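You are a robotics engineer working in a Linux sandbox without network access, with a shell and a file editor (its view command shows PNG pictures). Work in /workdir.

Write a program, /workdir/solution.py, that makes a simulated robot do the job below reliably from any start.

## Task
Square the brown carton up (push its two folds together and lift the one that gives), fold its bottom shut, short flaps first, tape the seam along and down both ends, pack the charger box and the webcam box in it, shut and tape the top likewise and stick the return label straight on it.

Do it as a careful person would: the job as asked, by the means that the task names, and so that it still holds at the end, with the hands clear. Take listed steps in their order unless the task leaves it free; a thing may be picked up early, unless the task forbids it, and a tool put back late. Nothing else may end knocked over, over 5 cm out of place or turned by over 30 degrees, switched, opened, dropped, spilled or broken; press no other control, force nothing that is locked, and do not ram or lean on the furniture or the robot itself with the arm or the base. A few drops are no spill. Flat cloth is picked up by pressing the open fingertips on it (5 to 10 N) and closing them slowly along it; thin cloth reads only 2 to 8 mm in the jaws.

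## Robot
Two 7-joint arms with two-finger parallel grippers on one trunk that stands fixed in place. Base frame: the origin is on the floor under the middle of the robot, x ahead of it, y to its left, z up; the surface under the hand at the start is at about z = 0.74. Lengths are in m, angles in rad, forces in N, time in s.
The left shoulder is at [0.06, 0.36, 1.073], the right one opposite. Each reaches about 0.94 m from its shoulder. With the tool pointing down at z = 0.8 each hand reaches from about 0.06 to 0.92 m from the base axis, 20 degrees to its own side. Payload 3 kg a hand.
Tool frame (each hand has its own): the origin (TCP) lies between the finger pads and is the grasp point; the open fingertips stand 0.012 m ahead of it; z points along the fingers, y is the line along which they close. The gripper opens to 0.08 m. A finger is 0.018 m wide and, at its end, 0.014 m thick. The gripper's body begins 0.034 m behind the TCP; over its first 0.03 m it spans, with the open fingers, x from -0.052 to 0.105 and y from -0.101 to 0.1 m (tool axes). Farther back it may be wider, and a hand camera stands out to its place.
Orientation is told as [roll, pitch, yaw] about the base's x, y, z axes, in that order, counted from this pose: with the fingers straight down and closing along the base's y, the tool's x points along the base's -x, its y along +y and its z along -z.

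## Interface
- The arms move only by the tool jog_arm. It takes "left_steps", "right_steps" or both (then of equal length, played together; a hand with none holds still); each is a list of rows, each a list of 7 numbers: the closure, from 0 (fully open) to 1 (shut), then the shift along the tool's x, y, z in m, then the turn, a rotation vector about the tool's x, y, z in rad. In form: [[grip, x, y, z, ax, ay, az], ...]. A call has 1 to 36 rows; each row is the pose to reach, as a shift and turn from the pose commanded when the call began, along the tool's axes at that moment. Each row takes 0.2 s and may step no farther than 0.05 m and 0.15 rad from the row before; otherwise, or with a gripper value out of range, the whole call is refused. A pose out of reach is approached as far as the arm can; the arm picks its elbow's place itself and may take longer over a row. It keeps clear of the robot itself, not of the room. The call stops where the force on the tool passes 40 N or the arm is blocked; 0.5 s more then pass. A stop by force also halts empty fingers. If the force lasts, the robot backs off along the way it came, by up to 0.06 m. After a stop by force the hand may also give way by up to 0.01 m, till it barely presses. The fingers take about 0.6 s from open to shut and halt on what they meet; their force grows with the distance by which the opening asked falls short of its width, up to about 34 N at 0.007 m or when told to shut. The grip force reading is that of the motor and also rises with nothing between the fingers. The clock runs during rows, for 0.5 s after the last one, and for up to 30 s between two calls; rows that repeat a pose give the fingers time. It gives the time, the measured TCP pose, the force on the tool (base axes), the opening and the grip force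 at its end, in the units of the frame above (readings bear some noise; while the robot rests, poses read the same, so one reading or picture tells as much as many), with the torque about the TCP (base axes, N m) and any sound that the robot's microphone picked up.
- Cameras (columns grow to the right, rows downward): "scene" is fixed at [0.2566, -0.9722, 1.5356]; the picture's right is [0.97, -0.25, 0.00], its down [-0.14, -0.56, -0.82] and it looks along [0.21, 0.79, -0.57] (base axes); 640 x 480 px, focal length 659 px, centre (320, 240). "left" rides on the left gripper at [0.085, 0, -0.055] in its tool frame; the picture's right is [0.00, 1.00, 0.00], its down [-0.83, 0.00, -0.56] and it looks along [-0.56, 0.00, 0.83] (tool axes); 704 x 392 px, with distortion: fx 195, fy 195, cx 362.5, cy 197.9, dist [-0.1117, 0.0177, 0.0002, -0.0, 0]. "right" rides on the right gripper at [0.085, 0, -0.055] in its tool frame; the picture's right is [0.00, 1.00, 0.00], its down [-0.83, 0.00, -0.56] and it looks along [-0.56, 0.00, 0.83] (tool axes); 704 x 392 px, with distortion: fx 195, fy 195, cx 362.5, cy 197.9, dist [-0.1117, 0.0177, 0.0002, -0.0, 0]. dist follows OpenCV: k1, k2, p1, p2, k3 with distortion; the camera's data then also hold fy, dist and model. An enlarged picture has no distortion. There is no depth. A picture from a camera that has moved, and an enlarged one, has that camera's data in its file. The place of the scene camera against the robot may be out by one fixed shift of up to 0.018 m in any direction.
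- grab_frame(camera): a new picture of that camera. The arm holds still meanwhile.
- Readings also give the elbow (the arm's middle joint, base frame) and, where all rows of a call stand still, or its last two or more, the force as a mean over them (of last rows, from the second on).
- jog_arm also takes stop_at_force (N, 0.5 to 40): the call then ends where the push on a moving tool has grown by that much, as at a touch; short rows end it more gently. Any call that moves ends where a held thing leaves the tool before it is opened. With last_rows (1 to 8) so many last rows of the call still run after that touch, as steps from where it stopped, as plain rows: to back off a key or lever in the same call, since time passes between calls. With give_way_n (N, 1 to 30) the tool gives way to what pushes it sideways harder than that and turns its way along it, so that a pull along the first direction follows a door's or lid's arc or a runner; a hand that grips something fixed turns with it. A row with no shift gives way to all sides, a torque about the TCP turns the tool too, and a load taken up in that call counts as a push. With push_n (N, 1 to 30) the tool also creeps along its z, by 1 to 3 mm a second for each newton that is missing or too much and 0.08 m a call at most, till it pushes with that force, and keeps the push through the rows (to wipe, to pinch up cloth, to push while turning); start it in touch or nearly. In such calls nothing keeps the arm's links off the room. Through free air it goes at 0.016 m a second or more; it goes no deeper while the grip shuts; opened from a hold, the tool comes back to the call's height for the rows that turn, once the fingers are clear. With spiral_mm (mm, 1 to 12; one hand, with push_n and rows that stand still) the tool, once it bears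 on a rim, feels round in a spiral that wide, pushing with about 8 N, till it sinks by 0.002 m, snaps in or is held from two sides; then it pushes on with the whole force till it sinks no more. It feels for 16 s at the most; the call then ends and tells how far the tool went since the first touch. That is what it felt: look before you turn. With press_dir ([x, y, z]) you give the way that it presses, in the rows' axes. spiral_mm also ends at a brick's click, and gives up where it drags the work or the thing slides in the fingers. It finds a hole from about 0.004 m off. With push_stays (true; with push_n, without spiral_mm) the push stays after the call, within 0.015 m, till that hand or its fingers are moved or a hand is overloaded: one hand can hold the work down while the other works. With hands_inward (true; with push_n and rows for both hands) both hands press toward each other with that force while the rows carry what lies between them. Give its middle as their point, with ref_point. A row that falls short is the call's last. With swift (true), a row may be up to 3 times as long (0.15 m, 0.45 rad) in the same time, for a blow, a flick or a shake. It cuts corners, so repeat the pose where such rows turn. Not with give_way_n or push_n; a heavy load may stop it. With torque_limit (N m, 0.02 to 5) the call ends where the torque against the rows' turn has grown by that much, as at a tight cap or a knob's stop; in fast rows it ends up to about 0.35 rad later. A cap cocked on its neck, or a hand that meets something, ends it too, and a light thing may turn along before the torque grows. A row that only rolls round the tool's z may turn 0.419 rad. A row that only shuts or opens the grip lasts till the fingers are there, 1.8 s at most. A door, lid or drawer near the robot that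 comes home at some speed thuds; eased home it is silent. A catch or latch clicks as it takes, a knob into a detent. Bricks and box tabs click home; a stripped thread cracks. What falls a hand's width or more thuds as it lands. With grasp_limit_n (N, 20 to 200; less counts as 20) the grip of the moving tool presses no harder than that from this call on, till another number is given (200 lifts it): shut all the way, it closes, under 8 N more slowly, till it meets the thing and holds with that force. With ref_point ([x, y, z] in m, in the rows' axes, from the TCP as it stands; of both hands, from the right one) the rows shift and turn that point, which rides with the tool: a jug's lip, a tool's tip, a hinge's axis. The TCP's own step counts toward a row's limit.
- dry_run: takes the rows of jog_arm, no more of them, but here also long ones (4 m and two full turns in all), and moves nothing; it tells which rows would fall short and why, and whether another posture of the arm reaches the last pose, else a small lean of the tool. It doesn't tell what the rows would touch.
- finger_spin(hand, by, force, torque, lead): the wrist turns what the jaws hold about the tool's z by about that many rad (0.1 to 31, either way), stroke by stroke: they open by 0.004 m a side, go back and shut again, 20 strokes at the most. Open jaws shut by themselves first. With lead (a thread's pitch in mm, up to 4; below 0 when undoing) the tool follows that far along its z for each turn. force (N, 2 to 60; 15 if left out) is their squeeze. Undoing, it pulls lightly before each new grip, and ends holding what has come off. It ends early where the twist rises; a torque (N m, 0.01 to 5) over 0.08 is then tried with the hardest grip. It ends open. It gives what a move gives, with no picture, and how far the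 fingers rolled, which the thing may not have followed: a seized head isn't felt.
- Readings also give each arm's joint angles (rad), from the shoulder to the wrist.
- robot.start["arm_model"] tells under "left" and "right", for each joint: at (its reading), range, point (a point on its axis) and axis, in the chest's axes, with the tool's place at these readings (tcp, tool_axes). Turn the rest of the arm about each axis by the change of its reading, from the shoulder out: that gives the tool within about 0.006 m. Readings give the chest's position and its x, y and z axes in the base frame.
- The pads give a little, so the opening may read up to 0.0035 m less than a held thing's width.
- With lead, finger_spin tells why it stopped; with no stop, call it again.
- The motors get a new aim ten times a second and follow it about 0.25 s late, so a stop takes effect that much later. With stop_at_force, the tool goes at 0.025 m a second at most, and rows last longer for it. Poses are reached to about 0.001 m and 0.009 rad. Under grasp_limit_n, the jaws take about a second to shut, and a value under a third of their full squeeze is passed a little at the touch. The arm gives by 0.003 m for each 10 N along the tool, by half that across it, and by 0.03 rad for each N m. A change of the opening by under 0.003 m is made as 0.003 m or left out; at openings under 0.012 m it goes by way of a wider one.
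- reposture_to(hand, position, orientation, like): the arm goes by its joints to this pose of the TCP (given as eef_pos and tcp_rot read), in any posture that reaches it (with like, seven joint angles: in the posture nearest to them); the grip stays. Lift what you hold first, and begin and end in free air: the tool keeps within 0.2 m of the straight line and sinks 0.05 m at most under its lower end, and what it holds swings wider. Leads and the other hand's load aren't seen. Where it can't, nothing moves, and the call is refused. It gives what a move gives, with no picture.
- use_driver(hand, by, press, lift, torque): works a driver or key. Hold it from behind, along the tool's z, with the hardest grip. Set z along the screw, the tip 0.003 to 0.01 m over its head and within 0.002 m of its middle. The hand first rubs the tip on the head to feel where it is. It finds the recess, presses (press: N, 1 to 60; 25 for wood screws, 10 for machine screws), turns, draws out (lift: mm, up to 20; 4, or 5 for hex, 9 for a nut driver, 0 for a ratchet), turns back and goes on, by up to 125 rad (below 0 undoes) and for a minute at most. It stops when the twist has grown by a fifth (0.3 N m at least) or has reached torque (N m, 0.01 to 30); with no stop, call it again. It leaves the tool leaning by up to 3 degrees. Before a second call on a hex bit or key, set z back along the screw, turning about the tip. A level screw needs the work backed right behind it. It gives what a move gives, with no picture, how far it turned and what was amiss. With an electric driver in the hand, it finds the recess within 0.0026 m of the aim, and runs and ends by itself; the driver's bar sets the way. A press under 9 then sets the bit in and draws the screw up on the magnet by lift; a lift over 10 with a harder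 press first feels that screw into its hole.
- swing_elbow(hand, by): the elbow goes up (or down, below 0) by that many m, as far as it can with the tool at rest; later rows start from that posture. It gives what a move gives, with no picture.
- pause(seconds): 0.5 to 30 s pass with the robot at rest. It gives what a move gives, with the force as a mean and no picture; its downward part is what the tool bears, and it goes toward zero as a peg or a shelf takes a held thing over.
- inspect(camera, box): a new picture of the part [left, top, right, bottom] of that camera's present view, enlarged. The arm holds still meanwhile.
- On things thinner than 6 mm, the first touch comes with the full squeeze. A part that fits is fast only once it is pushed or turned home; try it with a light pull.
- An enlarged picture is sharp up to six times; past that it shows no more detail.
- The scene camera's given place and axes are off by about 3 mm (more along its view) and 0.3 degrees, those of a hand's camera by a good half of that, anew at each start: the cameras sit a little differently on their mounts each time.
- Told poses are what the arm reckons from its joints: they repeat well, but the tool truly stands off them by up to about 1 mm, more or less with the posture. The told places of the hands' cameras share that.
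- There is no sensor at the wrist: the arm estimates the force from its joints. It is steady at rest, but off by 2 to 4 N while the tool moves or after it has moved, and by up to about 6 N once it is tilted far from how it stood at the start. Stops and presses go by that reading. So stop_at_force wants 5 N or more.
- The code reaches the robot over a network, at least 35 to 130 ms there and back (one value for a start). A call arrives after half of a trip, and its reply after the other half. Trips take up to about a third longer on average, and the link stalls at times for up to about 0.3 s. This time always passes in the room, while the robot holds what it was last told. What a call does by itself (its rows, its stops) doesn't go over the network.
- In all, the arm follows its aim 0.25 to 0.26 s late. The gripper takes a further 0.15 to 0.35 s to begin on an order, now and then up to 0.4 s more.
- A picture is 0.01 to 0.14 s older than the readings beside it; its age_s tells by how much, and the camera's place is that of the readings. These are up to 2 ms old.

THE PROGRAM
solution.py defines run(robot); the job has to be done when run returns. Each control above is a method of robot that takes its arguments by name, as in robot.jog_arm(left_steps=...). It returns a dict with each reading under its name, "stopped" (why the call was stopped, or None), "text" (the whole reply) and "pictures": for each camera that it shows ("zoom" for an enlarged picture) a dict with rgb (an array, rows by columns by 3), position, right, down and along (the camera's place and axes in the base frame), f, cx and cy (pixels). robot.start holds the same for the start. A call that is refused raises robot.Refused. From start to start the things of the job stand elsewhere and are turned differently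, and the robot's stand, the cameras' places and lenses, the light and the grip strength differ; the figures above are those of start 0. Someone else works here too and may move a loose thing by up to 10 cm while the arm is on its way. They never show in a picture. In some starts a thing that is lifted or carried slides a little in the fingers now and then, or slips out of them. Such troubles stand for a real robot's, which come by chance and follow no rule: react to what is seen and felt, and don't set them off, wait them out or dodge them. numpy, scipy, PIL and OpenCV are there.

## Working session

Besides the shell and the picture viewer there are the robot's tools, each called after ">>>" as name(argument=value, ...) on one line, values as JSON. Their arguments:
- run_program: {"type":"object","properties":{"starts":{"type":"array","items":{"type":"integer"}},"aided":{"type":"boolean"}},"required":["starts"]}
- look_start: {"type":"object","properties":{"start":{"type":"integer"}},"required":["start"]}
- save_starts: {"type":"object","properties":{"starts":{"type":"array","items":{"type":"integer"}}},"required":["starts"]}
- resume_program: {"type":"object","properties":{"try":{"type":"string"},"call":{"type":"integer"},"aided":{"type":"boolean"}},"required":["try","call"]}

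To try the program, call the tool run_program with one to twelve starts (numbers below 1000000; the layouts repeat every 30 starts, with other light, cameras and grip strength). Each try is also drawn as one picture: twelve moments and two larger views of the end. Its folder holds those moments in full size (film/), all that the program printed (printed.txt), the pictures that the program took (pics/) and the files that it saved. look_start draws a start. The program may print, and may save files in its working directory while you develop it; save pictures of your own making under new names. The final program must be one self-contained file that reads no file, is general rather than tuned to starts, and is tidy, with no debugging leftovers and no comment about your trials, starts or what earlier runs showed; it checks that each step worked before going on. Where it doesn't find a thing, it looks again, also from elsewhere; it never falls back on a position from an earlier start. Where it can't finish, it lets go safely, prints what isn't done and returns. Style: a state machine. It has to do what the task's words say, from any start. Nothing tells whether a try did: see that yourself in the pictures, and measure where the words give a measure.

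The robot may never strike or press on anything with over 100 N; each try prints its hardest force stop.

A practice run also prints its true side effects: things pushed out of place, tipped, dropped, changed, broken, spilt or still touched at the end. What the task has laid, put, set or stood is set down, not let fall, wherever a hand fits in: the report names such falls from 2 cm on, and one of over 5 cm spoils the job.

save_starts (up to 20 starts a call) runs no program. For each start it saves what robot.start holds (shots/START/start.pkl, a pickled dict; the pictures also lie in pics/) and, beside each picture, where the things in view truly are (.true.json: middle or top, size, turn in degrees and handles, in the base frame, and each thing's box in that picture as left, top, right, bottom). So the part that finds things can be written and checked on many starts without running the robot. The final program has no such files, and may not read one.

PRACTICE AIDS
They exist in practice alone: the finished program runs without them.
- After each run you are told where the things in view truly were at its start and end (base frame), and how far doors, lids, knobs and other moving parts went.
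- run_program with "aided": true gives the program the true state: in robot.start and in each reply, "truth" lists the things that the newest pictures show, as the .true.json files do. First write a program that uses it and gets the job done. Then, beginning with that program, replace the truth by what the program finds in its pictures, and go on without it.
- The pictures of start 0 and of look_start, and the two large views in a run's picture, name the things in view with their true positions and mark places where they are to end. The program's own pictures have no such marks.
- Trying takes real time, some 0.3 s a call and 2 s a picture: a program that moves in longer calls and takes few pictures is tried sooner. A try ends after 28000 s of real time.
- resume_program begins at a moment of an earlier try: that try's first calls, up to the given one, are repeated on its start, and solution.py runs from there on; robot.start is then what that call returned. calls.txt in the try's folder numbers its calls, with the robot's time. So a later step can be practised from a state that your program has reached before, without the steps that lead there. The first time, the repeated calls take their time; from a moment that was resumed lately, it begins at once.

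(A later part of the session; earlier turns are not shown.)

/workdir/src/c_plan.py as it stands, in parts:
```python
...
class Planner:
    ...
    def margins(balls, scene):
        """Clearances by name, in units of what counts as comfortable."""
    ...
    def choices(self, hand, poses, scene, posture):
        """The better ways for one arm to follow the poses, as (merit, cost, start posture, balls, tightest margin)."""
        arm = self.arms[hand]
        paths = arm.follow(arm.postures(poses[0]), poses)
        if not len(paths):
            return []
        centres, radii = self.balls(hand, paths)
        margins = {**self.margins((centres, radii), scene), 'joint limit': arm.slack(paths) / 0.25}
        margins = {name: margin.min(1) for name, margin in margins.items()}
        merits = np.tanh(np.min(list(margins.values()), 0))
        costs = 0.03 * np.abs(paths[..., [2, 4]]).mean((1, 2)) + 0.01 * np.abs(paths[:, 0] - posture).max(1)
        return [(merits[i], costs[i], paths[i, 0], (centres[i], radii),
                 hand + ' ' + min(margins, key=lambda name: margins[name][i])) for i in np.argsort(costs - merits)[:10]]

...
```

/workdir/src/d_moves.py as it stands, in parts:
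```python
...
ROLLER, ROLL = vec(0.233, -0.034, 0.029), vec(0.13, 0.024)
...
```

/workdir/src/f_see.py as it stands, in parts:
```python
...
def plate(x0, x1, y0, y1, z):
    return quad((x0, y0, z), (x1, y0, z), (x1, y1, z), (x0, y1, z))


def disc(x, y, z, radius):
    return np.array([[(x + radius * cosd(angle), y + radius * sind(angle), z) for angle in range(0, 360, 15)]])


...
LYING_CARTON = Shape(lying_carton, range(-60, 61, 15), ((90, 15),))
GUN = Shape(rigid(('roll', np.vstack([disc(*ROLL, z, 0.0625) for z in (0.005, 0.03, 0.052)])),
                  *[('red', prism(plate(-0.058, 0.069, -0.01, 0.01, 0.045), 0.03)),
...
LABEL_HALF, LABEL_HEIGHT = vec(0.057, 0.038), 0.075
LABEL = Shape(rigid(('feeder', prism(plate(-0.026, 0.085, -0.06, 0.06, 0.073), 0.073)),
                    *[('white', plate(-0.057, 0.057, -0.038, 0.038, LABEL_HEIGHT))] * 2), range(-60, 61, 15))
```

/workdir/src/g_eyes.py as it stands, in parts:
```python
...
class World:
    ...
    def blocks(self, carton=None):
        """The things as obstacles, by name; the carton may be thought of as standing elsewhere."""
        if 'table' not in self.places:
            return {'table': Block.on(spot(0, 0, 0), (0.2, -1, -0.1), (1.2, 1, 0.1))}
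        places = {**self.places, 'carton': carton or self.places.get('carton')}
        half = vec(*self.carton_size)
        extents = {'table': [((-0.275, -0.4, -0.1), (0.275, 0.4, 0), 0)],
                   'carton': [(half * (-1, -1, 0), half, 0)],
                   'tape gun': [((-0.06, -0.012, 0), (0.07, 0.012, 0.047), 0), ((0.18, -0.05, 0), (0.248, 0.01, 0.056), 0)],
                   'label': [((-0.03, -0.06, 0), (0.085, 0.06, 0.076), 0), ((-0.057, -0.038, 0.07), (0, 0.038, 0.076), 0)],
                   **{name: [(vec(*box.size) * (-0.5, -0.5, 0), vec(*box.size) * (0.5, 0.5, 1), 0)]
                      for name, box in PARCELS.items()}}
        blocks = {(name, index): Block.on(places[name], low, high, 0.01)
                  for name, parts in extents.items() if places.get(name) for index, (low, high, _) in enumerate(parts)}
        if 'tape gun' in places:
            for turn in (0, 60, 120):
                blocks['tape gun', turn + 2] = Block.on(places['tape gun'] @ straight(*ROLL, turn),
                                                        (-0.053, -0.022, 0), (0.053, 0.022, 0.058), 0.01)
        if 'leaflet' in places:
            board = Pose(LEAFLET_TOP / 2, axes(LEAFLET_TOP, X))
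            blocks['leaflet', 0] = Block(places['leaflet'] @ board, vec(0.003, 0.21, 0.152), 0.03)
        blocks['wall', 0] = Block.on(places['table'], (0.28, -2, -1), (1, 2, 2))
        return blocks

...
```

```bash
cd /workdir; cat dev/hook.py dev/make.py dev/lay.py dev/s1.py dev/p2.py dev/mont.py dev/states.txt
```

```text
# ================= dev hook
import pickle, time, traceback, base64
np.set_printoptions(precision=3, suppress=True, linewidth=200)
LOG = open('log.txt', 'w')
def log(*a): print(*a, file=LOG, flush=True)
N = [RESUME['call'] if RESUME else 0]
def short_truth(rep):
    T = {t['name'].replace('brown carton ', '').replace('brown carton', 'front'): t for t in rep.get('truth') or []}
    return T
def carton_truth(T):
    f = T.get('front'); b = T.get('back wall')
    ang = ' '.join(f"{''.join(w[0] for w in k.split())}={t['now']:.0f}" for k, t in sorted(T.items()) if 'now' in t)
    mid = (np.array(f['centre']) + b['centre']) / 2 if f and b else None
    return f"mid {mid} front {f and (f['centre'], f['yaw'], f['tilt'])} {ang}"
_call = Rig.call
def call(self, control, **a):
    N[0] += 1
    rep = _call(self, control, **a)
    if control in ('jog_arm', 'pause', 'reposture_to'):
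        R = self.readings
        log(f"  [{N[0]}] {control[:3]} {'L' * ('left_steps' in a)}{'R' * ('right_steps' in a)}{a.get('hand', '')} FL{R['left_wrist_force']} FR{R['right_wrist_force']} w {R['left_width']} {R['right_width']}",
            rep.get('heard') or '', rep['stopped'] or '', *[k for k in rep if 'leant' in k or 'short' in k])
        if rep['stopped'] and 'stop_at_force' not in a or any('leant' in k for k in rep): print(N[0], 'STOP', str(rep['stopped'])[:70], *[k for k in rep if 'leant' in k])
    return rep
Rig.call = call
_look = Job.look
def look(self, hands=HANDS):
    if TRUTH: self.rig.picture('scene')
    n0 = N[0]; _look(self, hands); w = self.world
    pickle.dump(dict(calls={h: n0 + 1 + i for i, h in enumerate(hands)}, q=self.rig.postures, widths={h: self.rig.width(h) for h in HANDS}, places={k: tuple(v) for k, v in w.places.items()},
                     greys=w.greys, state=CUR[0], upright=self.upright, carton=(w.shapes['carton'].extras, w.carton_size), truth=self.rig.readings.get('truth')), open(f'look_{n0 + 1:03d}.pkl', 'wb'))
    if TRUTH: log(f'  [{n0 + 1}] truth', carton_truth(short_truth(self.rig.readings)))
Job.look = look
_locate = locate
def locate(views, shape, area, expected=None):
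    s = _locate(views, shape, area, expected); LAST[0] = s
    return s
LAST = [None]; CUR = [None]
_spy = World.spy
def spy(self, name):
    old = self.places.get(name); ok = _spy(self, name); s = LAST[0]
    if s.place is not None:
        d = old and old.inverse() @ s.place
        log(f'  [{N[0]}] spy {name} {ok} m={s.match:.2f} {s.place.p[:2]} {s.place.yaw:.1f} ex={np.round(s.extras)}', f'moved {np.round(d.p[:2] * 1e3)} {d.yaw:.1f}' if old else '')
        ims = []
        for v in self.views.values():
            im = np.clip(v.rgb[:, :, ::-1], 0, 255).astype(np.uint8).copy()
            if name != 'table':
                for k, f in self.shapes[name].parts(*s.extras):
                    cv2.drawContours(im, cv2.findContours(v.silhouette(s.place @ f), cv2.RETR_LIST, cv2.CHAIN_APPROX_NONE)[0], -1, (0, 255, 0), 1)
            ims.append(im)
        if CUR[0] != 'survey' or not ok: cv2.imwrite(f'spy_{N[0]:03d}_{name[:3]}.jpg', np.hstack(ims))
    else: log(f'  [{N[0]}] spy {name} nothing')
    if not ok: print(N[0], 'not seen', name, round(float(s.match), 2))
    return ok
World.spy = spy
_approach = Job.approach
def approach(self, options, scene):
    key, plan = self.best(options, scene); log(f'  plan {str(key)[:90]} {plan.merit:.2f} {plan.why}')
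    return _approach(self, options, scene)
Job.approach = approach
_route = Planner.route
def route(self, *a):
    r = _route(self, *a); log(f'  route {r[0]:.2f}', [h for h, _ in r[1]]); return r
Planner.route = route
_pb = Job.places_by
def places_by(self, c, half, *a):
    t = time.time(); r = _pb(self, c, half, *a)
    if time.time() - t > 0.0 and sys._getframe(2).f_code.co_name != 'merits': log(f'  place[{sys._getframe(1).f_code.co_name}] {r[0]:.2f}', r[1] and (r[1].p[:2], round(r[1].yaw)), f'{time.time() - t:.1f}s')
    return r
import sys
Job.places_by = places_by
def wrap_state(name):
    f = getattr(Job, name)
    def g(self):
        CUR[0] = name; log(f'[{N[0]}] == {name} t={self.rig.readings["clock"]}')
        w = self.world; views, w.views = w.views, {}
        mem = dict(call=N[0], state=name, job={k: v for k, v in vars(self).items() if k not in ('rig', 'planner', 'world')}, closure=self.rig.closure, aim=self.rig.aim,
                   world={k: v for k, v in vars(w).items() if k != 'shapes'}, carton=SHAPE[0])
        pickle.dump(plain(mem), open(f'st_{N[0]:03d}_{name}.pkl', 'wb')); w.views = views
        if name == UNTIL and (not RESUME or N[0] > RESUME['call']): return None
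        return f(self)
    g.__name__ = name; g.__doc__ = f.__doc__; setattr(Job, name, g)
def plain(v):
    if isinstance(v, Pose): return ('POSE', v.p, v.R)
    if isinstance(v, dict): return {k: plain(x) for k, x in v.items()}
    return v
def unplain(v):
    if isinstance(v, tuple) and v and isinstance(v[0], str) and v[0] == 'POSE': return Pose(v[1], v[2])
    if isinstance(v, dict): return {k: unplain(x) for k, x in v.items()}
    return v
SHAPE = ['FLAT_CARTON']
_standing = standing
def standing(*a):
    s = _standing(*a); NAMES[id(s)] = (s, f'standing{a!r}'); return s
NAMES = {id(FLAT_CARTON): (0, 'FLAT_CARTON'), id(LYING_CARTON): (0, 'LYING_CARTON')}
_expect = World.expect_carton
def expect(self, place, shape, *a): SHAPE[0] = NAMES[id(shape)][1]; _expect(self, place, shape, *a)
World.expect_carton = expect
for _n in STATES:
    if hasattr(Job, _n): wrap_state(_n)
def run(robot):
    t0 = time.time()
    if RESUME: robot.start['arm_model'] = ARM_MODEL
    job = Job(robot); state = job.survey
    if RESUME:
        m = unplain(RESUME); vars(job).update(m['job']); vars(job.world).update(m['world']); job.rig.closure = m['closure']; job.rig.aim = m['aim']
        job.world.shapes['carton'] = eval(m['carton']); SHAPE[0] = m['carton']; state = getattr(job, m['state'])
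    try:
        (globals()['experiment'](job) if 'experiment' in globals() else job.run(state))
    except Exception as e:
        log(traceback.format_exc()); print(N[0], CUR[0], 'EXC', repr(e)[:200])
    print('end', N[0], CUR[0], f'{time.time() - t0:.0f}s')
"""make.py [final] [until=state] [from=runs/x/st_..pkl] [truth] [x=dev/exp.py]"""
import sys,glob,pickle,base64
a=dict((x.split('=')+[''])[:2] for x in sys.argv[1:])
s=''.join(open(f).read() for f in sorted(glob.glob('/workdir/src/*.py')))
if 'final' not in a:
    b=lambda d:f"__import__('pickle').loads(__import__('base64').b64decode({base64.b64encode(d)!r}))"
    s+=f"\nTRUTH={'truth' in a}\nUNTIL={a.get('until')!r}\nSTATES={open('/workdir/dev/states.txt').read().split()!r}\n"
    if 'from' in a:
        f=glob.glob(a['from'])[0]; print(f)
        s+=f"RESUME={b(open(f,'rb').read())}\nARM_MODEL={pickle.load(open('/workdir/shots/16/start.pkl','rb'))['arm_model']!r}\n"
    else: s+="RESUME=None\n"
    s+=open('/workdir/dev/hook.py').read()
    if 'x' in a: s+='\n'+open(a['x']).read()
compile(s,'solution.py','exec'); open(a.get('out','/workdir/solution.py'),'w').write(s)
import json,glob,numpy as np
def layout(s):
    T={}
    for f in sorted(glob.glob(f'/workdir/shots/{s}/pics/*.true.json')):
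        for t in json.load(open(f))['things']: T[t['name']]=t
    return T
if __name__=='__main__':
  for s in range(30):
    T=layout(s)
    if 'brown carton' in T:
        F=T['brown carton']; yaw=F['yaw']; y=np.radians(yaw); a=-np.array([np.cos(y),np.sin(y)]); c=np.array(F['centre'][:2])-0.075*a
    else:
        W=T['brown carton back wall']; ax=np.array(W['axis'][:2]); a=np.array([ax[1],-ax[0]]); yaw=np.degrees(np.arctan2(-a[1],-a[0])); c=np.array(W['centre'][:2])+0.075*a
    f=np.array([a[1],-a[0]])
    o=f"{s:2d} mid={c[0]:.2f},{c[1]:5.2f} yaw={yaw+90:4.0f}"
    for n in ('charger box','webcam box','label feeder','red tape gun','carton leaflet'):
        if n in T:
            d=np.array(T[n]['centre'][:2])-c; o+=f" |{n.split()[0][:1]} {d@f:5.2f} {d@a:5.2f} {(T[n]['yaw']-yaw+180)%360-180:4.0f}"
        else: o+=' |'+' '*18
    print(o, T['red tape gun']['handles'][0][:2] if 'red tape gun' in T else '')
import pickle,sys,time,glob
sys.path.insert(0,'/workdir/dev')
from lay import layout
exec(''.join(open(f'/workdir/src/{n}.py').read() for n in ('a_geo','b_arm','c_plan','d_moves','f_see')))
np.set_printoptions(precision=3,suppress=True,linewidth=170)
PL=Planner(pickle.load(open('/workdir/shots/16/start.pkl','rb')))
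def occl(q):
    out=[]
    for h in HANDS:
        fingers=np.array([(0,s*(0.04+o),z,r) for s in (1,-1) for o,z,r in ((0.007,0.003,0.013),(0.012,-0.012,0.013),(0.022,-0.028,0.015))])
        out.append(PL.arms[h].balls(q[h],np.vstack([HAND_BALLS[:10],HAND_BALLS[12:],fingers])))
    return np.vstack([o[0] for o in out]),np.concatenate([o[1] for o in out])
def draw(im,v,shape,s,col):
    if s.place is None: return
    for k,f in shape.parts(*s.extras):
        m=v.silhouette(s.place@f); cs,_=cv2.findContours(m,cv2.RETR_LIST,cv2.CHAIN_APPROX_NONE); cv2.drawContours(im,cs,-1,col,1)
def survey(pics,q,T,name):
    t0=time.time()
    vs=[View(pics[h],occl(q)) for h in HANDS]
    for v in vs: v.u=v.classify(np.log(vec(146,146,142)))
    room=Block.on(spot(0,0,0),(0.1,-0.9,0),(1.2,0.7,0))
    R={'table':(TABLE,locate(vs,TABLE,room))}; tb=R['table'][1].place
    for v in vs:
        v.on_table=v.silhouette(tb@plate(-0.275,0.275,-0.4,0.4,0))>0
        v.u=v.classify(v.u)
    area=Block.on(tb,(-0.3,-0.43,0),(0.3,0.43,0))
    R['leaflet']=LEAFLET,locate(vs,LEAFLET,area,tb@Pose(vec(0.107,0,0),np.eye(3)))
    for v in vs:
        v.on_table&=v.silhouette(R['leaflet'][1].place@LEAFLET.parts()[0][1])==0; v.u=v.classify(v.u)
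    for n,sh in (('brown carton',FLAT_CARTON),('red tape gun',GUN),('return label',LABEL),('charger box',parcel('white',0.125,0.054,0.036)),('webcam box',parcel('teal',0.095,0.05,0.04))):
        R[n]=sh,locate(vs,sh,area)
    o=f'{name} {time.time()-t0:.0f}s T{R["table"][1].match:.2f} {tb.p[:2]} {tb.yaw:.0f}'
    for n,(sh,s) in R.items():
        t=T.get('carton leaflet' if n=='leaflet' else n)
        if n=='table': continue
        if s.place is None: o+=f' |{n[:3]} none'; continue
        if t is None: o+=f' |{n[:3]} {s.match:.2f} ?'; continue
        tr=spot(*t['centre'][:2],t['yaw']+90)
        if n=='leaflet': tr=tr@Pose(vec(-0.076,0,0),np.eye(3))
        if n=='brown carton': tr=tr@Pose(vec(0,-0.075,0),np.eye(3))
        if 'box' in n: tr=spot(*t['centre'][:2],t['yaw'])
        if 'gun' in n: tr=spot(*t['handles'][0][:2],t['yaw'])
        e=tr.inverse()@s.place; o+=f' |{n[:3]} {s.match:.2f} {e.p[0]*1e3:.0f},{e.p[1]*1e3:.0f},{wrap(e.yaw,180 if "box" in n else 360):.1f}'
    print(o); ims=[]
    for v,h in zip(vs,HANDS):
        im=pics[h]['rgb'][:,:,::-1].copy(); im[~v.open]//=2
        for sh,s in R.values(): draw(im,v,sh,s,(0,255,0))
        ims.append(im)
    return np.hstack(ims)
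if __name__=='__main__':
    ims=[]
    for s in (1,6,12,23):
        d=pickle.load(open(f'runs/038_start{s}/survey.pkl','rb')); ims.append(survey(d['pics'],d['q'],layout(s),s))
    cv2.imwrite('tmp/m.png',np.vstack(ims)[:1176])
import pickle,time,sys
exec(''.join(open(f'/workdir/src/{n}.py').read() for n in ('a_geo','b_arm','c_plan','d_moves')))
np.set_printoptions(precision=2,suppress=True,linewidth=160)
st=pickle.load(open('/workdir/shots/16/start.pkl','rb')); PL=Planner(st)
def room(T):
    F=T@Pose(vec(0.109,0,0),np.eye(3))
    return Scene(dict(wall=Block.on(T,(0.28,-2,-1),(1,2,2)),leaflet=Block(Pose(F@vec(0.058,0,0.14),F.R@rot(Y,22.5)),vec(0.003,0.21,0.152),0.03),table=Block.on(T,(-0.275,-0.4,-0.1),(0.275,0.4,0),0.012)),{})
def best(B,opts,gun=False):
    PL.tool_balls['right']=np.vstack([HAND_BALLS,GUN_BALLS]) if gun else HAND_BALLS
    r=[(PL.rate(st,B,PL.parked),k) for k,st in opts.items()]
    return max(r,key=lambda t:t[0].merit)
def fmt(r): return f"{r[0].merit:5.2f}{'' if r[0].merit>0.55 else ''.join(w[0] for w in r[0].why.split()):3s}{r[1]!s:>3s} "
P=lambda S,steps:[placed(S,s) for s in steps]
if __name__=='__main__':
  for h in HANDS: p=PL.arms[h].pose(PL.parked[h]); print(p.p,p.R[:,2],p.R[:,0])
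  print('                 shortsB     shortsT     longsB      longsT      tapeB       tapeT       flip(S>O)   flip(S>S)   turn(O>O)   turn(O>S)')
  for T in (spot(0.50,-0.13,0),spot(0.525,-0.23,0),spot(0.625,-0.10,0),spot(0.664,-0.211,-45)):
    B=room(T)
    for dy,yaw in ((0.02,-35),(0.02,-25),(0.02,-15),(0.02,-5),(-0.08,-25),(-0.08,-15)) if T.yaw==0 else ((-0.1,-45),(-0.1,-35),(-0.1,-25),(-0.02,-45),(-0.02,-35)):
        t=time.time()
        S=spot(*(T@vec(-0.16,dy,0))[:2],yaw); O=spot(0.46,-0.12,0) if T.yaw==0 else spot(0.55,-0.15,-20)
        o=[best(B,{l:P(S,short_fold(H,l)) for l in (0,15)}) for H in (BOTTOM_UP,UPRIGHT)]
        o+=[best(B,{'l':P(S,long_fold(H,H<0.15,'left'))}) for H in (BOTTOM_UP,UPRIGHT)]
        o+=[best(B,{l:P(S,taping(H+BOARD,l)) for l in (0,-20,20)},True) for H in (BOTTOM_UP,UPRIGHT)]
        o+=[best(B,{i:v.outline(S,E) for i,v in enumerate(TURNING_OVER)}) for E in (O,S)]
        o+=[best(B,{i:v.outline(O,E) for i,v in enumerate(STANDING_UP)}) for E in (O,S)]
        print(f'{S.p[0]:.2f} {S.p[1]:.2f} {yaw:4d}',''.join(map(fmt,o)),f'{time.time()-t:.1f}s')
import sys,cv2,numpy as np
# usage: mont.py out cols scale files...   (suffix @r rotates by 180)
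out=sys.argv[1]; cols=int(sys.argv[2]); sc=float(sys.argv[3]); ims=[]
for f in sys.argv[4:]:
    r=f.endswith('@r'); f=f[:-2] if r else f
    im=cv2.imread(f)
    if r: im=im[::-1,::-1].copy()
    im=cv2.resize(im,None,fx=sc,fy=sc,interpolation=cv2.INTER_AREA if sc<1 else cv2.INTER_CUBIC)
    cv2.putText(im,f.split('/')[-1][:-4],(4,16),0,0.55,(0,255,255),2)
    ims.append(im)
H=max(i.shape[0] for i in ims); W=max(i.shape[1] for i in ims)
rows=(len(ims)+cols-1)//cols
M=np.zeros((rows*H,cols*W,3),np.uint8)
for k,i in enumerate(ims): M[k//cols*H:k//cols*H+i.shape[0],k%cols*W:k%cols*W+i.shape[1]]=i
cv2.imwrite(out,M)
survey make_room square stand_up carry fold_short fold_long take_gun tape put_gun_back turn_over spread pack stick_label
```

```bash
cd /workdir; python - <<'E'
import re
def sub(f,a,b):
    s=open(f).read(); assert a in s,(f,a); open(f,'w').write(s.replace(a,b))
sub('src/c_plan.py',"hand + ' ' + min(margins, key=lambda name: margins[name][i])) for i in np.argsort(costs - merits)[:10]]","f'{hand} {min(margins, key=lambda name: margins[name][i])}') for i in np.argsort(costs - merits)[:10]]")
sub('src/g_eyes.py',"return {'table': Block","return {('table', 0): Block")
sub('src/f_see.py',"disc(*ROLL, z, 0.0625)","disc(*ROLL, z, 0.055)")
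sub('src/f_see.py',"plate(-0.026, 0.085, -0.06, 0.06, 0.073), 0.073","plate(-0.022, 0.081, -0.056, 0.056, 0.07), 0.07")
E
python dev/make.py truth
```

```text
(no output)
```

>>> run_program(starts=[16], aided=true)

```text
start 16: the program ran to its end; ended at 617 s after 337 calls; force stops 0; side effects: none; picture: runs/040_start16/film.png
truly, at the start (base frame, m): brown carton middle [0.47, -0.055, 0.742], turned -90.0 degrees; charger box middle [0.385, 0.165, 0.758], turned -86.0 degrees; brown carton inside top [0.425, -0.055, 0.818], turned -90.0 degrees; webcam box middle [0.491, 0.202, 0.76], turned 108.0 degrees; return label middle [0.65, 0.185, 0.815], turned -90.0 degrees; carton leaflet middle [0.759, -0.13, 0.882], turned -90.0 degrees; brown carton back top flap middle [0.559, -0.205, 0.751], turned to 0.0 degrees (shut 90.0, open 0.0); brown carton front top flap middle [0.559, -0.055, 0.742], turned to 0.0 degrees (shut 90.0, open 0.0); brown carton back wall middle [0.47, -0.205, 0.751], turned to 178.0 degrees (shut 90.0, open 0.0); brown carton left top flap middle [0.555, -0.02, 0.748], turned to 0.0 degrees (shut 90.0, open 0.0); label feeder middle [0.676, 0.185, 0.777], turned -90.0 degrees; brown carton right top flap middle [0.555, -0.24, 0.744], turned to -0.0 degrees (shut 90.0, open 0.0); brown carton left wall middle [0.47, -0.02, 0.748], turned to 2.0 degrees (shut 90.0, open 0.0); brown carton right wall middle [0.47, -0.24, 0.744], turned to 2.0 degrees (shut 90.0, open 0.0); brown carton back bottom flap middle [0.381, -0.205, 0.751], turned to 0.0 degrees (shut 90.0, open 0.0); brown carton front bottom flap middle [0.381, -0.055, 0.742], turned to 0.0 degrees (shut 90.0, open 0.0)
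truly, at the end (base frame, m): brown carton middle [0.496, -0.185, 0.792], turned -100.0 degrees; charger box middle [0.424, -0.176, 0.761], turned -10.0 degrees; webcam box middle [0.42, -0.175, 0.799], turned -10.0 degrees; return label middle [0.65, 0.185, 0.815], turned -90.0 degrees; brown carton right top flap middle [0.405, -0.247, 0.843], turned to 84.6 degrees (shut 90.0, open 0.0); brown carton right wall middle [0.4, -0.285, 0.792], turned to 87.5 degrees (shut 90.0, open 0.0); brown carton front top flap middle [0.525, -0.191, 0.867], turned to -50.7 degrees (shut 90.0, open 0.0); brown carton back top flap middle [0.314, -0.159, 0.867], turned to -50.4 degrees (shut 90.0, open 0.0); brown carton right bottom flap middle [0.405, -0.247, 0.745], turned to 89.7 degrees (shut 90.0, open 0.0); red tape gun middle [0.494, -0.459, 0.769], turned -5.0 degrees; brown carton back wall middle [0.343, -0.165, 0.792], turned to 92.5 degrees (shut 90.0, open 0.0); brown carton left top flap middle [0.434, -0.103, 0.843], turned to 84.2 degrees (shut 90.0, open 0.0); brown carton back bottom flap middle [0.381, -0.171, 0.742], turned to 90.0 degrees (shut 90.0, open 0.0); brown carton left wall middle [0.439, -0.065, 0.792], turned to 87.5 degrees (shut 90.0, open 0.0); brown carton left bottom flap middle [0.434, -0.103, 0.745], turned to 89.7 degrees (shut 90.0, open 0.0); carton leaflet middle [0.759, -0.13, 0.882], turned -90.0 degrees
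truly, parts that move: brown carton back top flap turns from 90 (shut) to 0 (open) degrees: 0 at the start, -87.7 to 1.8 on the way, -50.4 at the end; brown carton front top flap turns from 90 (shut) to 0 (open) degrees: 0 at the start, -88.1 to 1.4 on the way, -50.7 at the end; brown carton back wall turns from 90 (shut) to 0 (open) degrees: 178 at the start, 45.8 to 178 on the way, 92.5 at the end; brown carton left top flap turns from 90 (shut) to 0 (open) degrees: 0 at the start, -0.4 to 139.1 on the way, 84.2 at the end; brown carton right top flap turns from 90 (shut) to 0 (open) degrees: -0 at the start, -0.3 to 139.6 on the way, 84.6 at the end; brown carton left wall turns from 90 (shut) to 0 (open) degrees: 2 at the start, 2 to 134.2 on the way, 87.5 at the end; brown carton right wall turns from 90 (shut) to 0 (open) degrees: 2 at the start, 2 to 134.2 on the way, 87.5 at the end; brown carton back bottom flap turns from 90 (shut) to 0 (open) degrees: 0 at the start, -2.7 to 90.4 on the way, 90 at the end
194 STOP stopped in row 6 (right hand): the arm was blocked (forearm on somethi the right forearm leant on something, up to 36 N
337 fold_long EXC Trouble('a change of posture was refused: it found no way there; nothing moved')
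end 337 fold_long 450s
```

```bash
cd /workdir; d=$(ls -d runs/* | tail -1); echo $d; grep -v '\] \(jog\|rep\|pau\)' $d/log.txt | cut -c1-220 | tail -60
```

```text
runs/040_start16
  route 1.00 ['left', 'right']
  [218] truth mid [ 0.228 -0.406  0.843] front ([0.16, -0.386, 0.814], -102.0, 68) bbf=89 btf=2 bw=93 fbf=89 lbf=90 ltf=1 lw=87 rbf=90 rtf=0 rw=87
  [219] spy carton True m=0.75 [ 0.252 -0.406] -13.6 ex=[90. 90. 90. 90.] moved [-9.  1.] 0.2
[231] == carry t=435.0
  plan 0 0.84 right joint limit
  route 1.00 ['left', 'right']
  [245] truth mid [ 0.46  -0.132  0.793] front ([0.537, -0.131, 0.794], -92.0, 91) bbf=89 btf=1 bw=93 fbf=89 ftf=1 lbf=90 ltf=1 lw=87 rbf=90 rtf=-0 rw=87
  [246] spy carton True m=0.92 [ 0.46  -0.134] -1.1 ex=[1. 5. 1. 1.] moved [38. -2.] -0.9
  plan 0 0.84 right joint limit
  route 1.00 ['left', 'right']
  [254] truth mid [ 0.46  -0.132  0.793] front ([0.537, -0.131, 0.794], -92.0, 91) bbf=89 btf=1 bw=93 fbf=89 ftf=1 lbf=90 ltf=1 lw=87 rbf=90 rtf=-0 rw=87
  [255] spy carton True m=0.93 [ 0.46  -0.133] -1.7 ex=[-1.  4.  2.  0.] moved [-0.  1.] -0.6
[260] == spread t=470.2
  plan left 0.61 other arm
  route 1.00 ['left', 'right', 'left']
  [276] truth mid [ 0.419 -0.176  0.793] front ([0.495, -0.187, 0.794], -101.0, 91) bbf=89 btf=1 bw=92 fbf=89 ftf=1 lbf=90 ltf=-0 lw=88 rbf=90 rtf=-0 rw=88
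  [277] spy carton True m=0.87 [ 0.421 -0.178] -10.9 ex=[ 3.  6.  1. -0.] moved [ 5. -1.] -2.7
[281] == pack t=509.5
  plan (0, -1) 0.70 left ('carton', 0)
  route 1.00 ['left', 'right']
  [293] truth mid [ 0.419 -0.176  0.792] front ([0.495, -0.187, 0.792], -101.0, 90) bbf=90 btf=-51 bw=92 ftf=-51 lbf=90 ltf=-0 lw=88 rbf=90 rtf=-0 rw=88
  [293] spy charger box True m=0.91 [0.383 0.165] 93.9 ex=[] moved [3. 1.] 0.4
[303] == pack t=546.5
  plan (180, -1) 0.83 left ('carton', 0)
  route 1.00 ['left']
  [311] truth mid [ 0.419 -0.176  0.792] front ([0.496, -0.187, 0.792], -101.0, 90) bbf=90 btf=-50 bw=92 ftf=-51 lbf=90 ltf=-0 lw=88 rtf=-0 rw=88
  [311] spy webcam box True m=0.78 [0.492 0.203] 107.5 ex=[] moved [ 0. -4.] 0.6
[321] == fold_short t=578.4
  plan 15 0.83 left ('carton', 0)
  route 1.00 ['left', 'right']
  [329] truth mid [ 0.419 -0.176  0.792] front ([0.496, -0.187, 0.792], -101.0, 90) bbf=90 btf=-50 bw=92 ftf=-51 lbf=90 ltf=-0 lw=88 rbf=90 rtf=-0 rw=88
  [330] spy carton True m=0.85 [ 0.419 -0.177] -9.6 ex=[-52. -45.   0.   0.] moved [-2.  1.] 1.3
[335] == fold_long t=614.8
  plan left 0.77 left ('carton', 0)
  route 1.00 ['left', 'right']
Traceback (most recent call last):
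  File "solution.py", line 1538, in run
    (globals()['experiment'](job) if 'experiment' in globals() else job.run(state))
                                                                    ~~~~~~~^^^^^^^
  File "solution.py", line 1036, in run
    state = state()
  File "solution.py", line 1510, in g
    return f(self)
  File "solution.py", line 1291, in fold_long
    place, near = self.hover('carton', lambda at: long_options(at, crease, self.upright), 1)
                  ~~~~~~~~~~^^^^^^^^^^^^^^^^^^^^^^^^^^^^^^^^^^^^^^^^^^^^^^^^^^^^^^^^^^^^^^^^
  File "solution.py", line 1108, in hover
    key = self.approach(options(place), self.world.scene(name, *touched))
  File "solution.py", line 1488, in approach
    return _approach(self, options, scene)
  File "solution.py", line 1097, in approach
    self.travel(plan.postures, options[key][0])
    ~~~~~~~~~~~^^^^^^^^^^^^^^^^^^^^^^^^^^^^^^^^
  File "solution.py", line 1088, in travel
    self.rig.repose(hand, arm.pose(posture), posture)
    ~~~~~~~~~~~~~~~^^^^^^^^^^^^^^^^^^^^^^^^^^^^^^^^^^
  File "solution.py", line 638, in repose
    raise Trouble(f'a change of posture was refused: {refusal}') from None
<run_path>.Trouble: a change of posture was refused: it found no way there; nothing moved
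```

```bash
cd /workdir; d=runs/040_start16; grep -v '\] \(jog\|rep\|pau\)' $d/log.txt | cut -c1-200 | head -100; sed -n '/\[18[5-9]\]/,/\[231\]/p' $d/log.txt | grep '\] \(jog\|rep\|pau\)' | cut -c1-220
```

```text
[0] == survey t=0.0
  plan lookout 0.98 right joint limit
  route 1.00 ['left', 'right']
  [7] truth mid None front None 
  [8] spy table True m=0.52 [ 0.571 -0.132] -0.2 ex=[] 
  [8] spy leaflet True m=0.77 [ 0.684 -0.133] 0.4 ex=[] 
  [8] spy carton True m=0.97 [ 0.468 -0.135] -0.1 ex=[] 
  [8] spy tape gun True m=0.79 [ 0.409 -0.449] 2.6 ex=[] 
  [8] spy label True m=0.88 [0.649 0.182] -1.6 ex=[] 
  [8] spy charger box True m=0.91 [0.384 0.163] 93.5 ex=[] 
  [8] spy webcam box True m=0.81 [0.488 0.201] 107.0 ex=[] 
[8] == make_room t=5.7
  place[make_room] 0.41 (array([ 0.468, -0.135]), 0) 0.4s
[8] == square t=5.7
  plan 0 0.41 right ('tape gun', 62)
  route 1.00 ['left', 'right']
  [20] truth mid [ 0.47  -0.13   0.746] front ([0.47, -0.055, 0.742], -90.0, 0) bbf=0 btf=0 bw=178 fbf=0 lbf=0 ltf=0 lw=2 rbf=-0 rtf=-0 rw=2
  [21] spy carton True m=0.82 [ 0.469 -0.13 ] 0.2 ex=[] moved [1. 5.] 0.3
[38] == stand_up t=78.0
  place[choose_work_place] 0.42 (array([ 0.441, -0.177]), -32) 9.0s
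  place[landing] 0.64 (array([ 0.461, -0.132]), 0) 0.7s
  plan Turnover(heights=(0.108, 0.18, 0.1265), rolls=(-45, 45), tilts=(40, 28), forward=0.031, to 0.64 right joint limit
  route 1.00 ['left', 'right']
  [50] truth mid [ 0.469 -0.158  0.819] front ([0.469, -0.159, 0.742], -90.0, 0) bbf=0 btf=0 bw=89 fbf=0 lbf=0 ltf=0 lw=91 rbf=-0 rtf=-0 rw=91
  [51] spy carton True m=0.95 [ 0.468 -0.159] 0.4 ex=[91.] moved [ -2. -19.] 0.2
  plan Turnover(heights=(0.108, 0.18, 0.1265), rolls=(-45, 45), tilts=(40, 28), forward=0.031, to 0.57 left joint limit
  route 1.00 ['left', 'right']
  [59] truth mid [ 0.469 -0.158  0.819] front ([0.469, -0.159, 0.742], -90.0, 0) bbf=0 btf=0 bw=89 fbf=0 lbf=0 ltf=0 lw=91 rbf=-0 rtf=-0 rw=91
  [60] spy carton True m=0.95 [ 0.468 -0.159] 0.5 ex=[91.] moved [ 0. -0.] 0.1
[70] == carry t=132.4
  plan 0 0.81 right joint limit
  route 1.00 ['left', 'right']
  [80] truth mid [ 0.464 -0.131  0.866] front ([0.387, -0.13, 0.866], -90.0, 90) bbf=0 btf=0 bw=90 fbf=0 ftf=0 lbf=0 ltf=0 lw=90 rbf=-0 rtf=-0 rw=90
  [81] spy carton True m=0.89 [ 0.463 -0.132] -0.4 ex=[-1.  2.  0.  2.] moved [ 2. -0.] -0.2
[86] == fold_short t=156.0
  plan 15 0.74 right joint limit
  route 1.00 ['left', 'right']
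  [96] truth mid [ 0.443 -0.176  0.866] front ([0.377, -0.136, 0.866], -122.0, 90) bbf=0 btf=0 bw=90 fbf=0 lbf=-0 ltf=0 lw=90 rbf=-0 rtf=-0 rw=90
  [97] spy carton True m=0.95 [ 0.441 -0.177] -32.0 ex=[1. 1. 1. 2.] moved [-0. -1.] 0.2
[102] == fold_long t=195.4
  plan left 0.91 left ('carton', 0)
  route 1.00 ['right', 'left']
  [112] truth mid [ 0.445 -0.177  0.866] front ([0.383, -0.131, 0.866], -125.0, 90) bbf=-2 btf=1 bw=93 fbf=-1 ftf=0 lbf=83 ltf=0 lw=87 rbf=91 rw=87
  [113] spy carton True m=0.96 [ 0.445 -0.179] -34.6 ex=[ 2.  1. 87. 87.] moved [5. 1.] -2.6
[117] == take_gun t=229.0
  plan 0 0.71 right own arm
  route 1.00 ['left', 'right']
  [129] truth mid [ 0.447 -0.18   0.866] front ([0.384, -0.136, 0.866], -125.0, 90) bbf=53 btf=2 bw=90 fbf=53 ftf=0 lbf=87 lw=90 rbf=91 rtf=-0 rw=90
  [129] spy tape gun True m=0.83 [ 0.411 -0.447] 2.9 ex=[] moved [1. 2.] 0.3
[134] == tape t=253.3
  plan 0 0.46 right ('wall', 0)
  route 1.00 ['left', 'right']
  [146] truth mid [ 0.447 -0.18   0.866] front ([0.384, -0.136, 0.866], -125.0, 90) bbf=53 bw=90 fbf=53 ftf=0 lbf=87 ltf=0 lw=90 rbf=91 rtf=-0 rw=90
  [147] spy carton True m=0.91 [ 0.451 -0.182] -37.1 ex=[53. 53. 88. 87.] moved [7. 1.] -2.4
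[181] == put_gun_back t=335.9
  plan 0 0.72 right own arm
  route 1.00 ['left', 'right']
[196] == turn_over t=361.4
  place[choose_work_place] 0.48 (array([ 0.416, -0.176]), -8) 9.5s
  place[landing] 0.04 (array([ 0.421, -0.131]), 0) 5.8s
  plan Turnover(heights=(0.105, 0.16, 0.0755), rolls=(30, -150), tilts=(45, -45), forward=0.0, to 0.04 left ('leaflet', 0)
  route 1.00 ['left', 'right']
  [208] truth mid [ 0.228 -0.403  0.843] front ([0.16, -0.383, 0.815], -102.0, 68) bbf=89 btf=2 bw=93 fbf=89 lbf=90 ltf=1 lw=87
  [209] spy carton True m=0.86 [ 0.261 -0.409] -13.8 ex=[90. 90. 90. 90.] moved [ -15. -296.] 23.2
  plan Turnover(heights=(0.105, 0.16, 0.0755), rolls=(30, -150), tilts=(45, -45), forward=0.0, to 0.53 left ('charger box', 0)
  route 1.00 ['left', 'right']
  [218] truth mid [ 0.228 -0.406  0.843] front ([0.16, -0.386, 0.814], -102.0, 68) bbf=89 btf=2 bw=93 fbf=89 lbf=90 ltf=1 lw=87 rbf=90 rtf=0 rw=87
  [219] spy carton True m=0.75 [ 0.252 -0.406] -13.6 ex=[90. 90. 90. 90.] moved [-9.  1.] 0.2
[231] == carry t=435.0
  plan 0 0.84 right joint limit
  route 1.00 ['left', 'right']
  [245] truth mid [ 0.46  -0.132  0.793] front ([0.537, -0.131, 0.794], -92.0, 91) bbf=89 btf=1 bw=93 fbf=89 ftf=1 lbf=90 ltf=1 lw=87 rbf=90 rtf=-0 rw=87
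  [246] spy carton True m=0.92 [ 0.46  -0.134] -1.1 ex=[1. 5. 1. 1.] moved [38. -2.] -0.9
  plan 0 0.84 right joint limit
  route 1.00 ['left', 'right']
  [254] truth mid [ 0.46  -0.132  0.793] front ([0.537, -0.131, 0.794], -92.0, 91) bbf=89 btf=1 bw=93 fbf=89 ftf=1 lbf=90 ltf=1 lw=87 rbf=90 rtf=-0 rw=87
  [255] spy carton True m=0.93 [ 0.46  -0.133] -1.7 ex=[-1.  4.  2.  0.] moved [-0.  1.] -0.6
[260] == spread t=470.2
  plan left 0.61 other arm
  route 1.00 ['left', 'right', 'left']
  [276] truth mid [ 0.419 -0.176  0.793] front ([0.495, -0.187, 0.794], -101.0, 91) bbf=89 btf=1 bw=92 fbf=89 ftf=1 lbf=90 ltf=-0 lw=88 rbf=90 rtf=-0 rw=88
  [277] spy carton True m=0.87 [ 0.421 -0.178] -10.9 ex=[ 3.  6.  1. -0.] moved [ 5. -1.] -2.7
[281] == pack t=509.5
  plan (0, -1) 0.70 left ('carton', 0)
  route 1.00 ['left', 'right']
  [293] truth mid [ 0.419 -0.176  0.792] front ([0.495, -0.187, 0.792], -101.0, 90) bbf=90 btf=-51 bw=92 ftf=-51 lbf=90 ltf=-0 lw=88 rbf=90 rtf=-0 rw=88
  [293] spy charger box True m=0.91 [0.383 0.165] 93.9 ex=[] moved [3. 1.] 0.4
[303] == pack t=546.5
  plan (180, -1) 0.83 left ('carton', 0)
  route 1.00 ['left']
  [311] truth mid [ 0.419 -0.176  0.792] front ([0.496, -0.187, 0.792], -101.0, 90) bbf=90 btf=-50 bw=92 ftf=-51 lbf=90 ltf=-0 lw=88 rtf=-0 rw=88
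  [311] spy webcam box True m=0.78 [0.492 0.203] 107.5 ex=[] moved [ 0. -4.] 0.6
[321] == fold_short t=578.4
  plan 15 0.83 left ('carton', 0)
  route 1.00 ['left', 'right']
  [329] truth mid [ 0.419 -0.176  0.792] front ([0.496, -0.187, 0.792], -101.0, 90) bbf=90 btf=-50 bw=92 ftf=-51 lbf=90 ltf=-0 lw=88 rbf=90 rtf=-0 rw=88
  [330] spy carton True m=0.85 [ 0.419 -0.177] -9.6 ex=[-52. -45.   0.   0.] moved [-2.  1.] 1.3
[335] == fold_long t=614.8
  plan left 0.77 left ('carton', 0)
  route 1.00 ['left', 'right']
  [185] rep left FL[1.7, -1.3, -0.9] FR[0.5, 3.6, -8.9] w 0.0519 0.0219  
  [186] rep right FL[1.0, 0.7, 0.8] FR[2.6, 3.9, -7.2] w 0.0519 0.0219  
  [187] rep right FL[1.4, -0.1, -0.7] FR[3.3, 3.3, -5.8] w 0.0519 0.0219  
  [188] rep right FL[0.8, 0.2, -0.1] FR[0.1, 3.0, -5.7] w 0.0519 0.0219  
  [189] rep right FL[1.8, -0.4, -1.6] FR[1.3, 2.6, -2.3] w 0.0519 0.0219  
  [190] rep right FL[2.3, -0.4, -1.5] FR[-0.6, 0.1, -3.1] w 0.0519 0.0219  
  [191] rep right FL[2.8, 1.1, -2.1] FR[0.8, -0.8, -3.8] w 0.0519 0.0219  
  [192] jog R FL[3.1, 0.8, -2.1] FR[0.8, -0.8, -3.8] w 0.0519 0.0219  
  [193] jog R FL[2.1, 1.9, -2.2] FR[0.1, 0.8, -4.3] w 0.0519 0.0219  
  [194] jog R FL[-0.3, 1.1, -2.3] FR[1.1, 2.1, -3.7] w 0.0519 0.0219  stopped in row 6 (right hand): the arm was blocked (forearm on something outside); the commanded pose is now the measured one the right forearm leant 
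  [195] jog R FL[-0.1, 0.0, -1.2] FR[0.0, 1.8, 0.8] w 0.0519 0.0559  
  [196] jog R FL[2.1, -1.6, -0.1] FR[0.9, -0.9, 0.2] w 0.0519 0.0559  
  [197] rep left FL[-0.9, 1.7, 0.6] FR[-0.2, -0.6, 0.2] w 0.0519 0.0559  
  [198] rep left FL[1.5, -0.2, -0.9] FR[-0.8, 1.4, 0.5] w 0.0519 0.0559  
  [199] rep left FL[0.5, -0.3, 1.2] FR[-0.3, 0.7, -1.2] w 0.0519 0.0559  
  [200] rep left FL[1.1, 0.3, -0.2] FR[-0.5, 1.8, -1.7] w 0.0519 0.0559  
  [201] rep right FL[-0.3, -1.7, 0.5] FR[0.3, 0.6, 0.8] w 0.0519 0.0559  
  [202] rep right FL[-1.0, -2.4, -0.1] FR[0.9, 1.5, 0.2] w 0.0519 0.0559  
  [203] rep right FL[-1.6, -1.7, -2.0] FR[0.4, 1.6, -2.0] w 0.0519 0.0559  
  [204] rep right FL[0.4, -0.3, -2.3] FR[-1.4, 1.3, -3.0] w 0.0519 0.0559  
  [205] jog LR FL[0.3, -0.1, -2.2] FR[-1.4, 1.3, -3.0] w 0.0519 0.0559  
  [206] jog LR FL[1.1, -1.0, -1.5] FR[-1.5, 1.3, -3.0] w 0.0358 0.0358  
  [210] rep left FL[1.0, -2.4, -1.5] FR[-1.5, 2.1, -3.9] w 0.0358 0.0358  
  [211] rep left FL[1.6, -0.2, 0.8] FR[-1.4, 1.5, -4.6] w 0.0358 0.0358  
  [212] rep left FL[2.2, 1.3, -1.2] FR[0.3, 3.5, -4.1] w 0.0358 0.0358  
  [213] rep right FL[1.4, -0.3, 0.3] FR[0.9, 1.3, -2.5] w 0.0358 0.0358  
  [214] rep right FL[0.5, -2.0, -0.1] FR[-0.1, 3.6, -3.4] w 0.0358 0.0358  
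  [215] jog LR FL[0.7, -2.0, -0.3] FR[0.0, 3.6, -3.4] w 0.0358 0.0358  
  [216] jog LR FL[0.6, -2.0, -0.3] FR[0.0, 3.5, -3.4] w 0.0358 0.0358  
  [220] jog LR FL[0.9, 1.5, -0.6] FR[0.7, 3.4, -2.3] w 0.0358 0.0358  
  [221] jog LR FL[-0.4, 1.8, 1.8] FR[-1.5, -2.6, -2.4] w 0.036 0.0362  
  [222] jog LR FL[0.6, 4.6, 2.4] FR[-3.1, -5.4, -2.8] w 0.036 0.0362  
  [223] jog LR FL[1.3, 9.4, 3.3] FR[-4.7, -8.3, -1.6] w 0.0358 0.0363  
  [224] jog LR FL[2.0, 13.1, 3.6] FR[-5.6, -11.8, -1.5] w 0.0358 0.0363  
  [225] jog LR FL[0.2, 12.8, -0.2] FR[-2.1, -8.3, -4.1] w 0.0362 0.0363  
  [226] jog LR FL[1.0, 12.8, 2.5] FR[-1.6, -10.0, -8.4] w 0.0362 0.0364  
  [227] jog LR FL[-1.7, 12.8, 1.3] FR[1.5, -9.3, -7.1] w 0.0362 0.0364  
  [228] jog LR FL[-3.0, 12.0, 0.6] FR[1.7, -11.0, -4.4] w 0.0362 0.0363  
  [229] jog LR FL[0.8, 9.2, 4.7] FR[0.9, -10.1, -2.9] w 0.036 0.036  
  [230] jog LR FL[-0.3, -0.8, 0.6] FR[-0.4, 3.2, -3.5] w 0.0358 0.0358  
  [231] jog LR FL[0.4, -0.8, -0.6] FR[-0.3, 2.2, -2.3] w 0.0358 0.0358  
```

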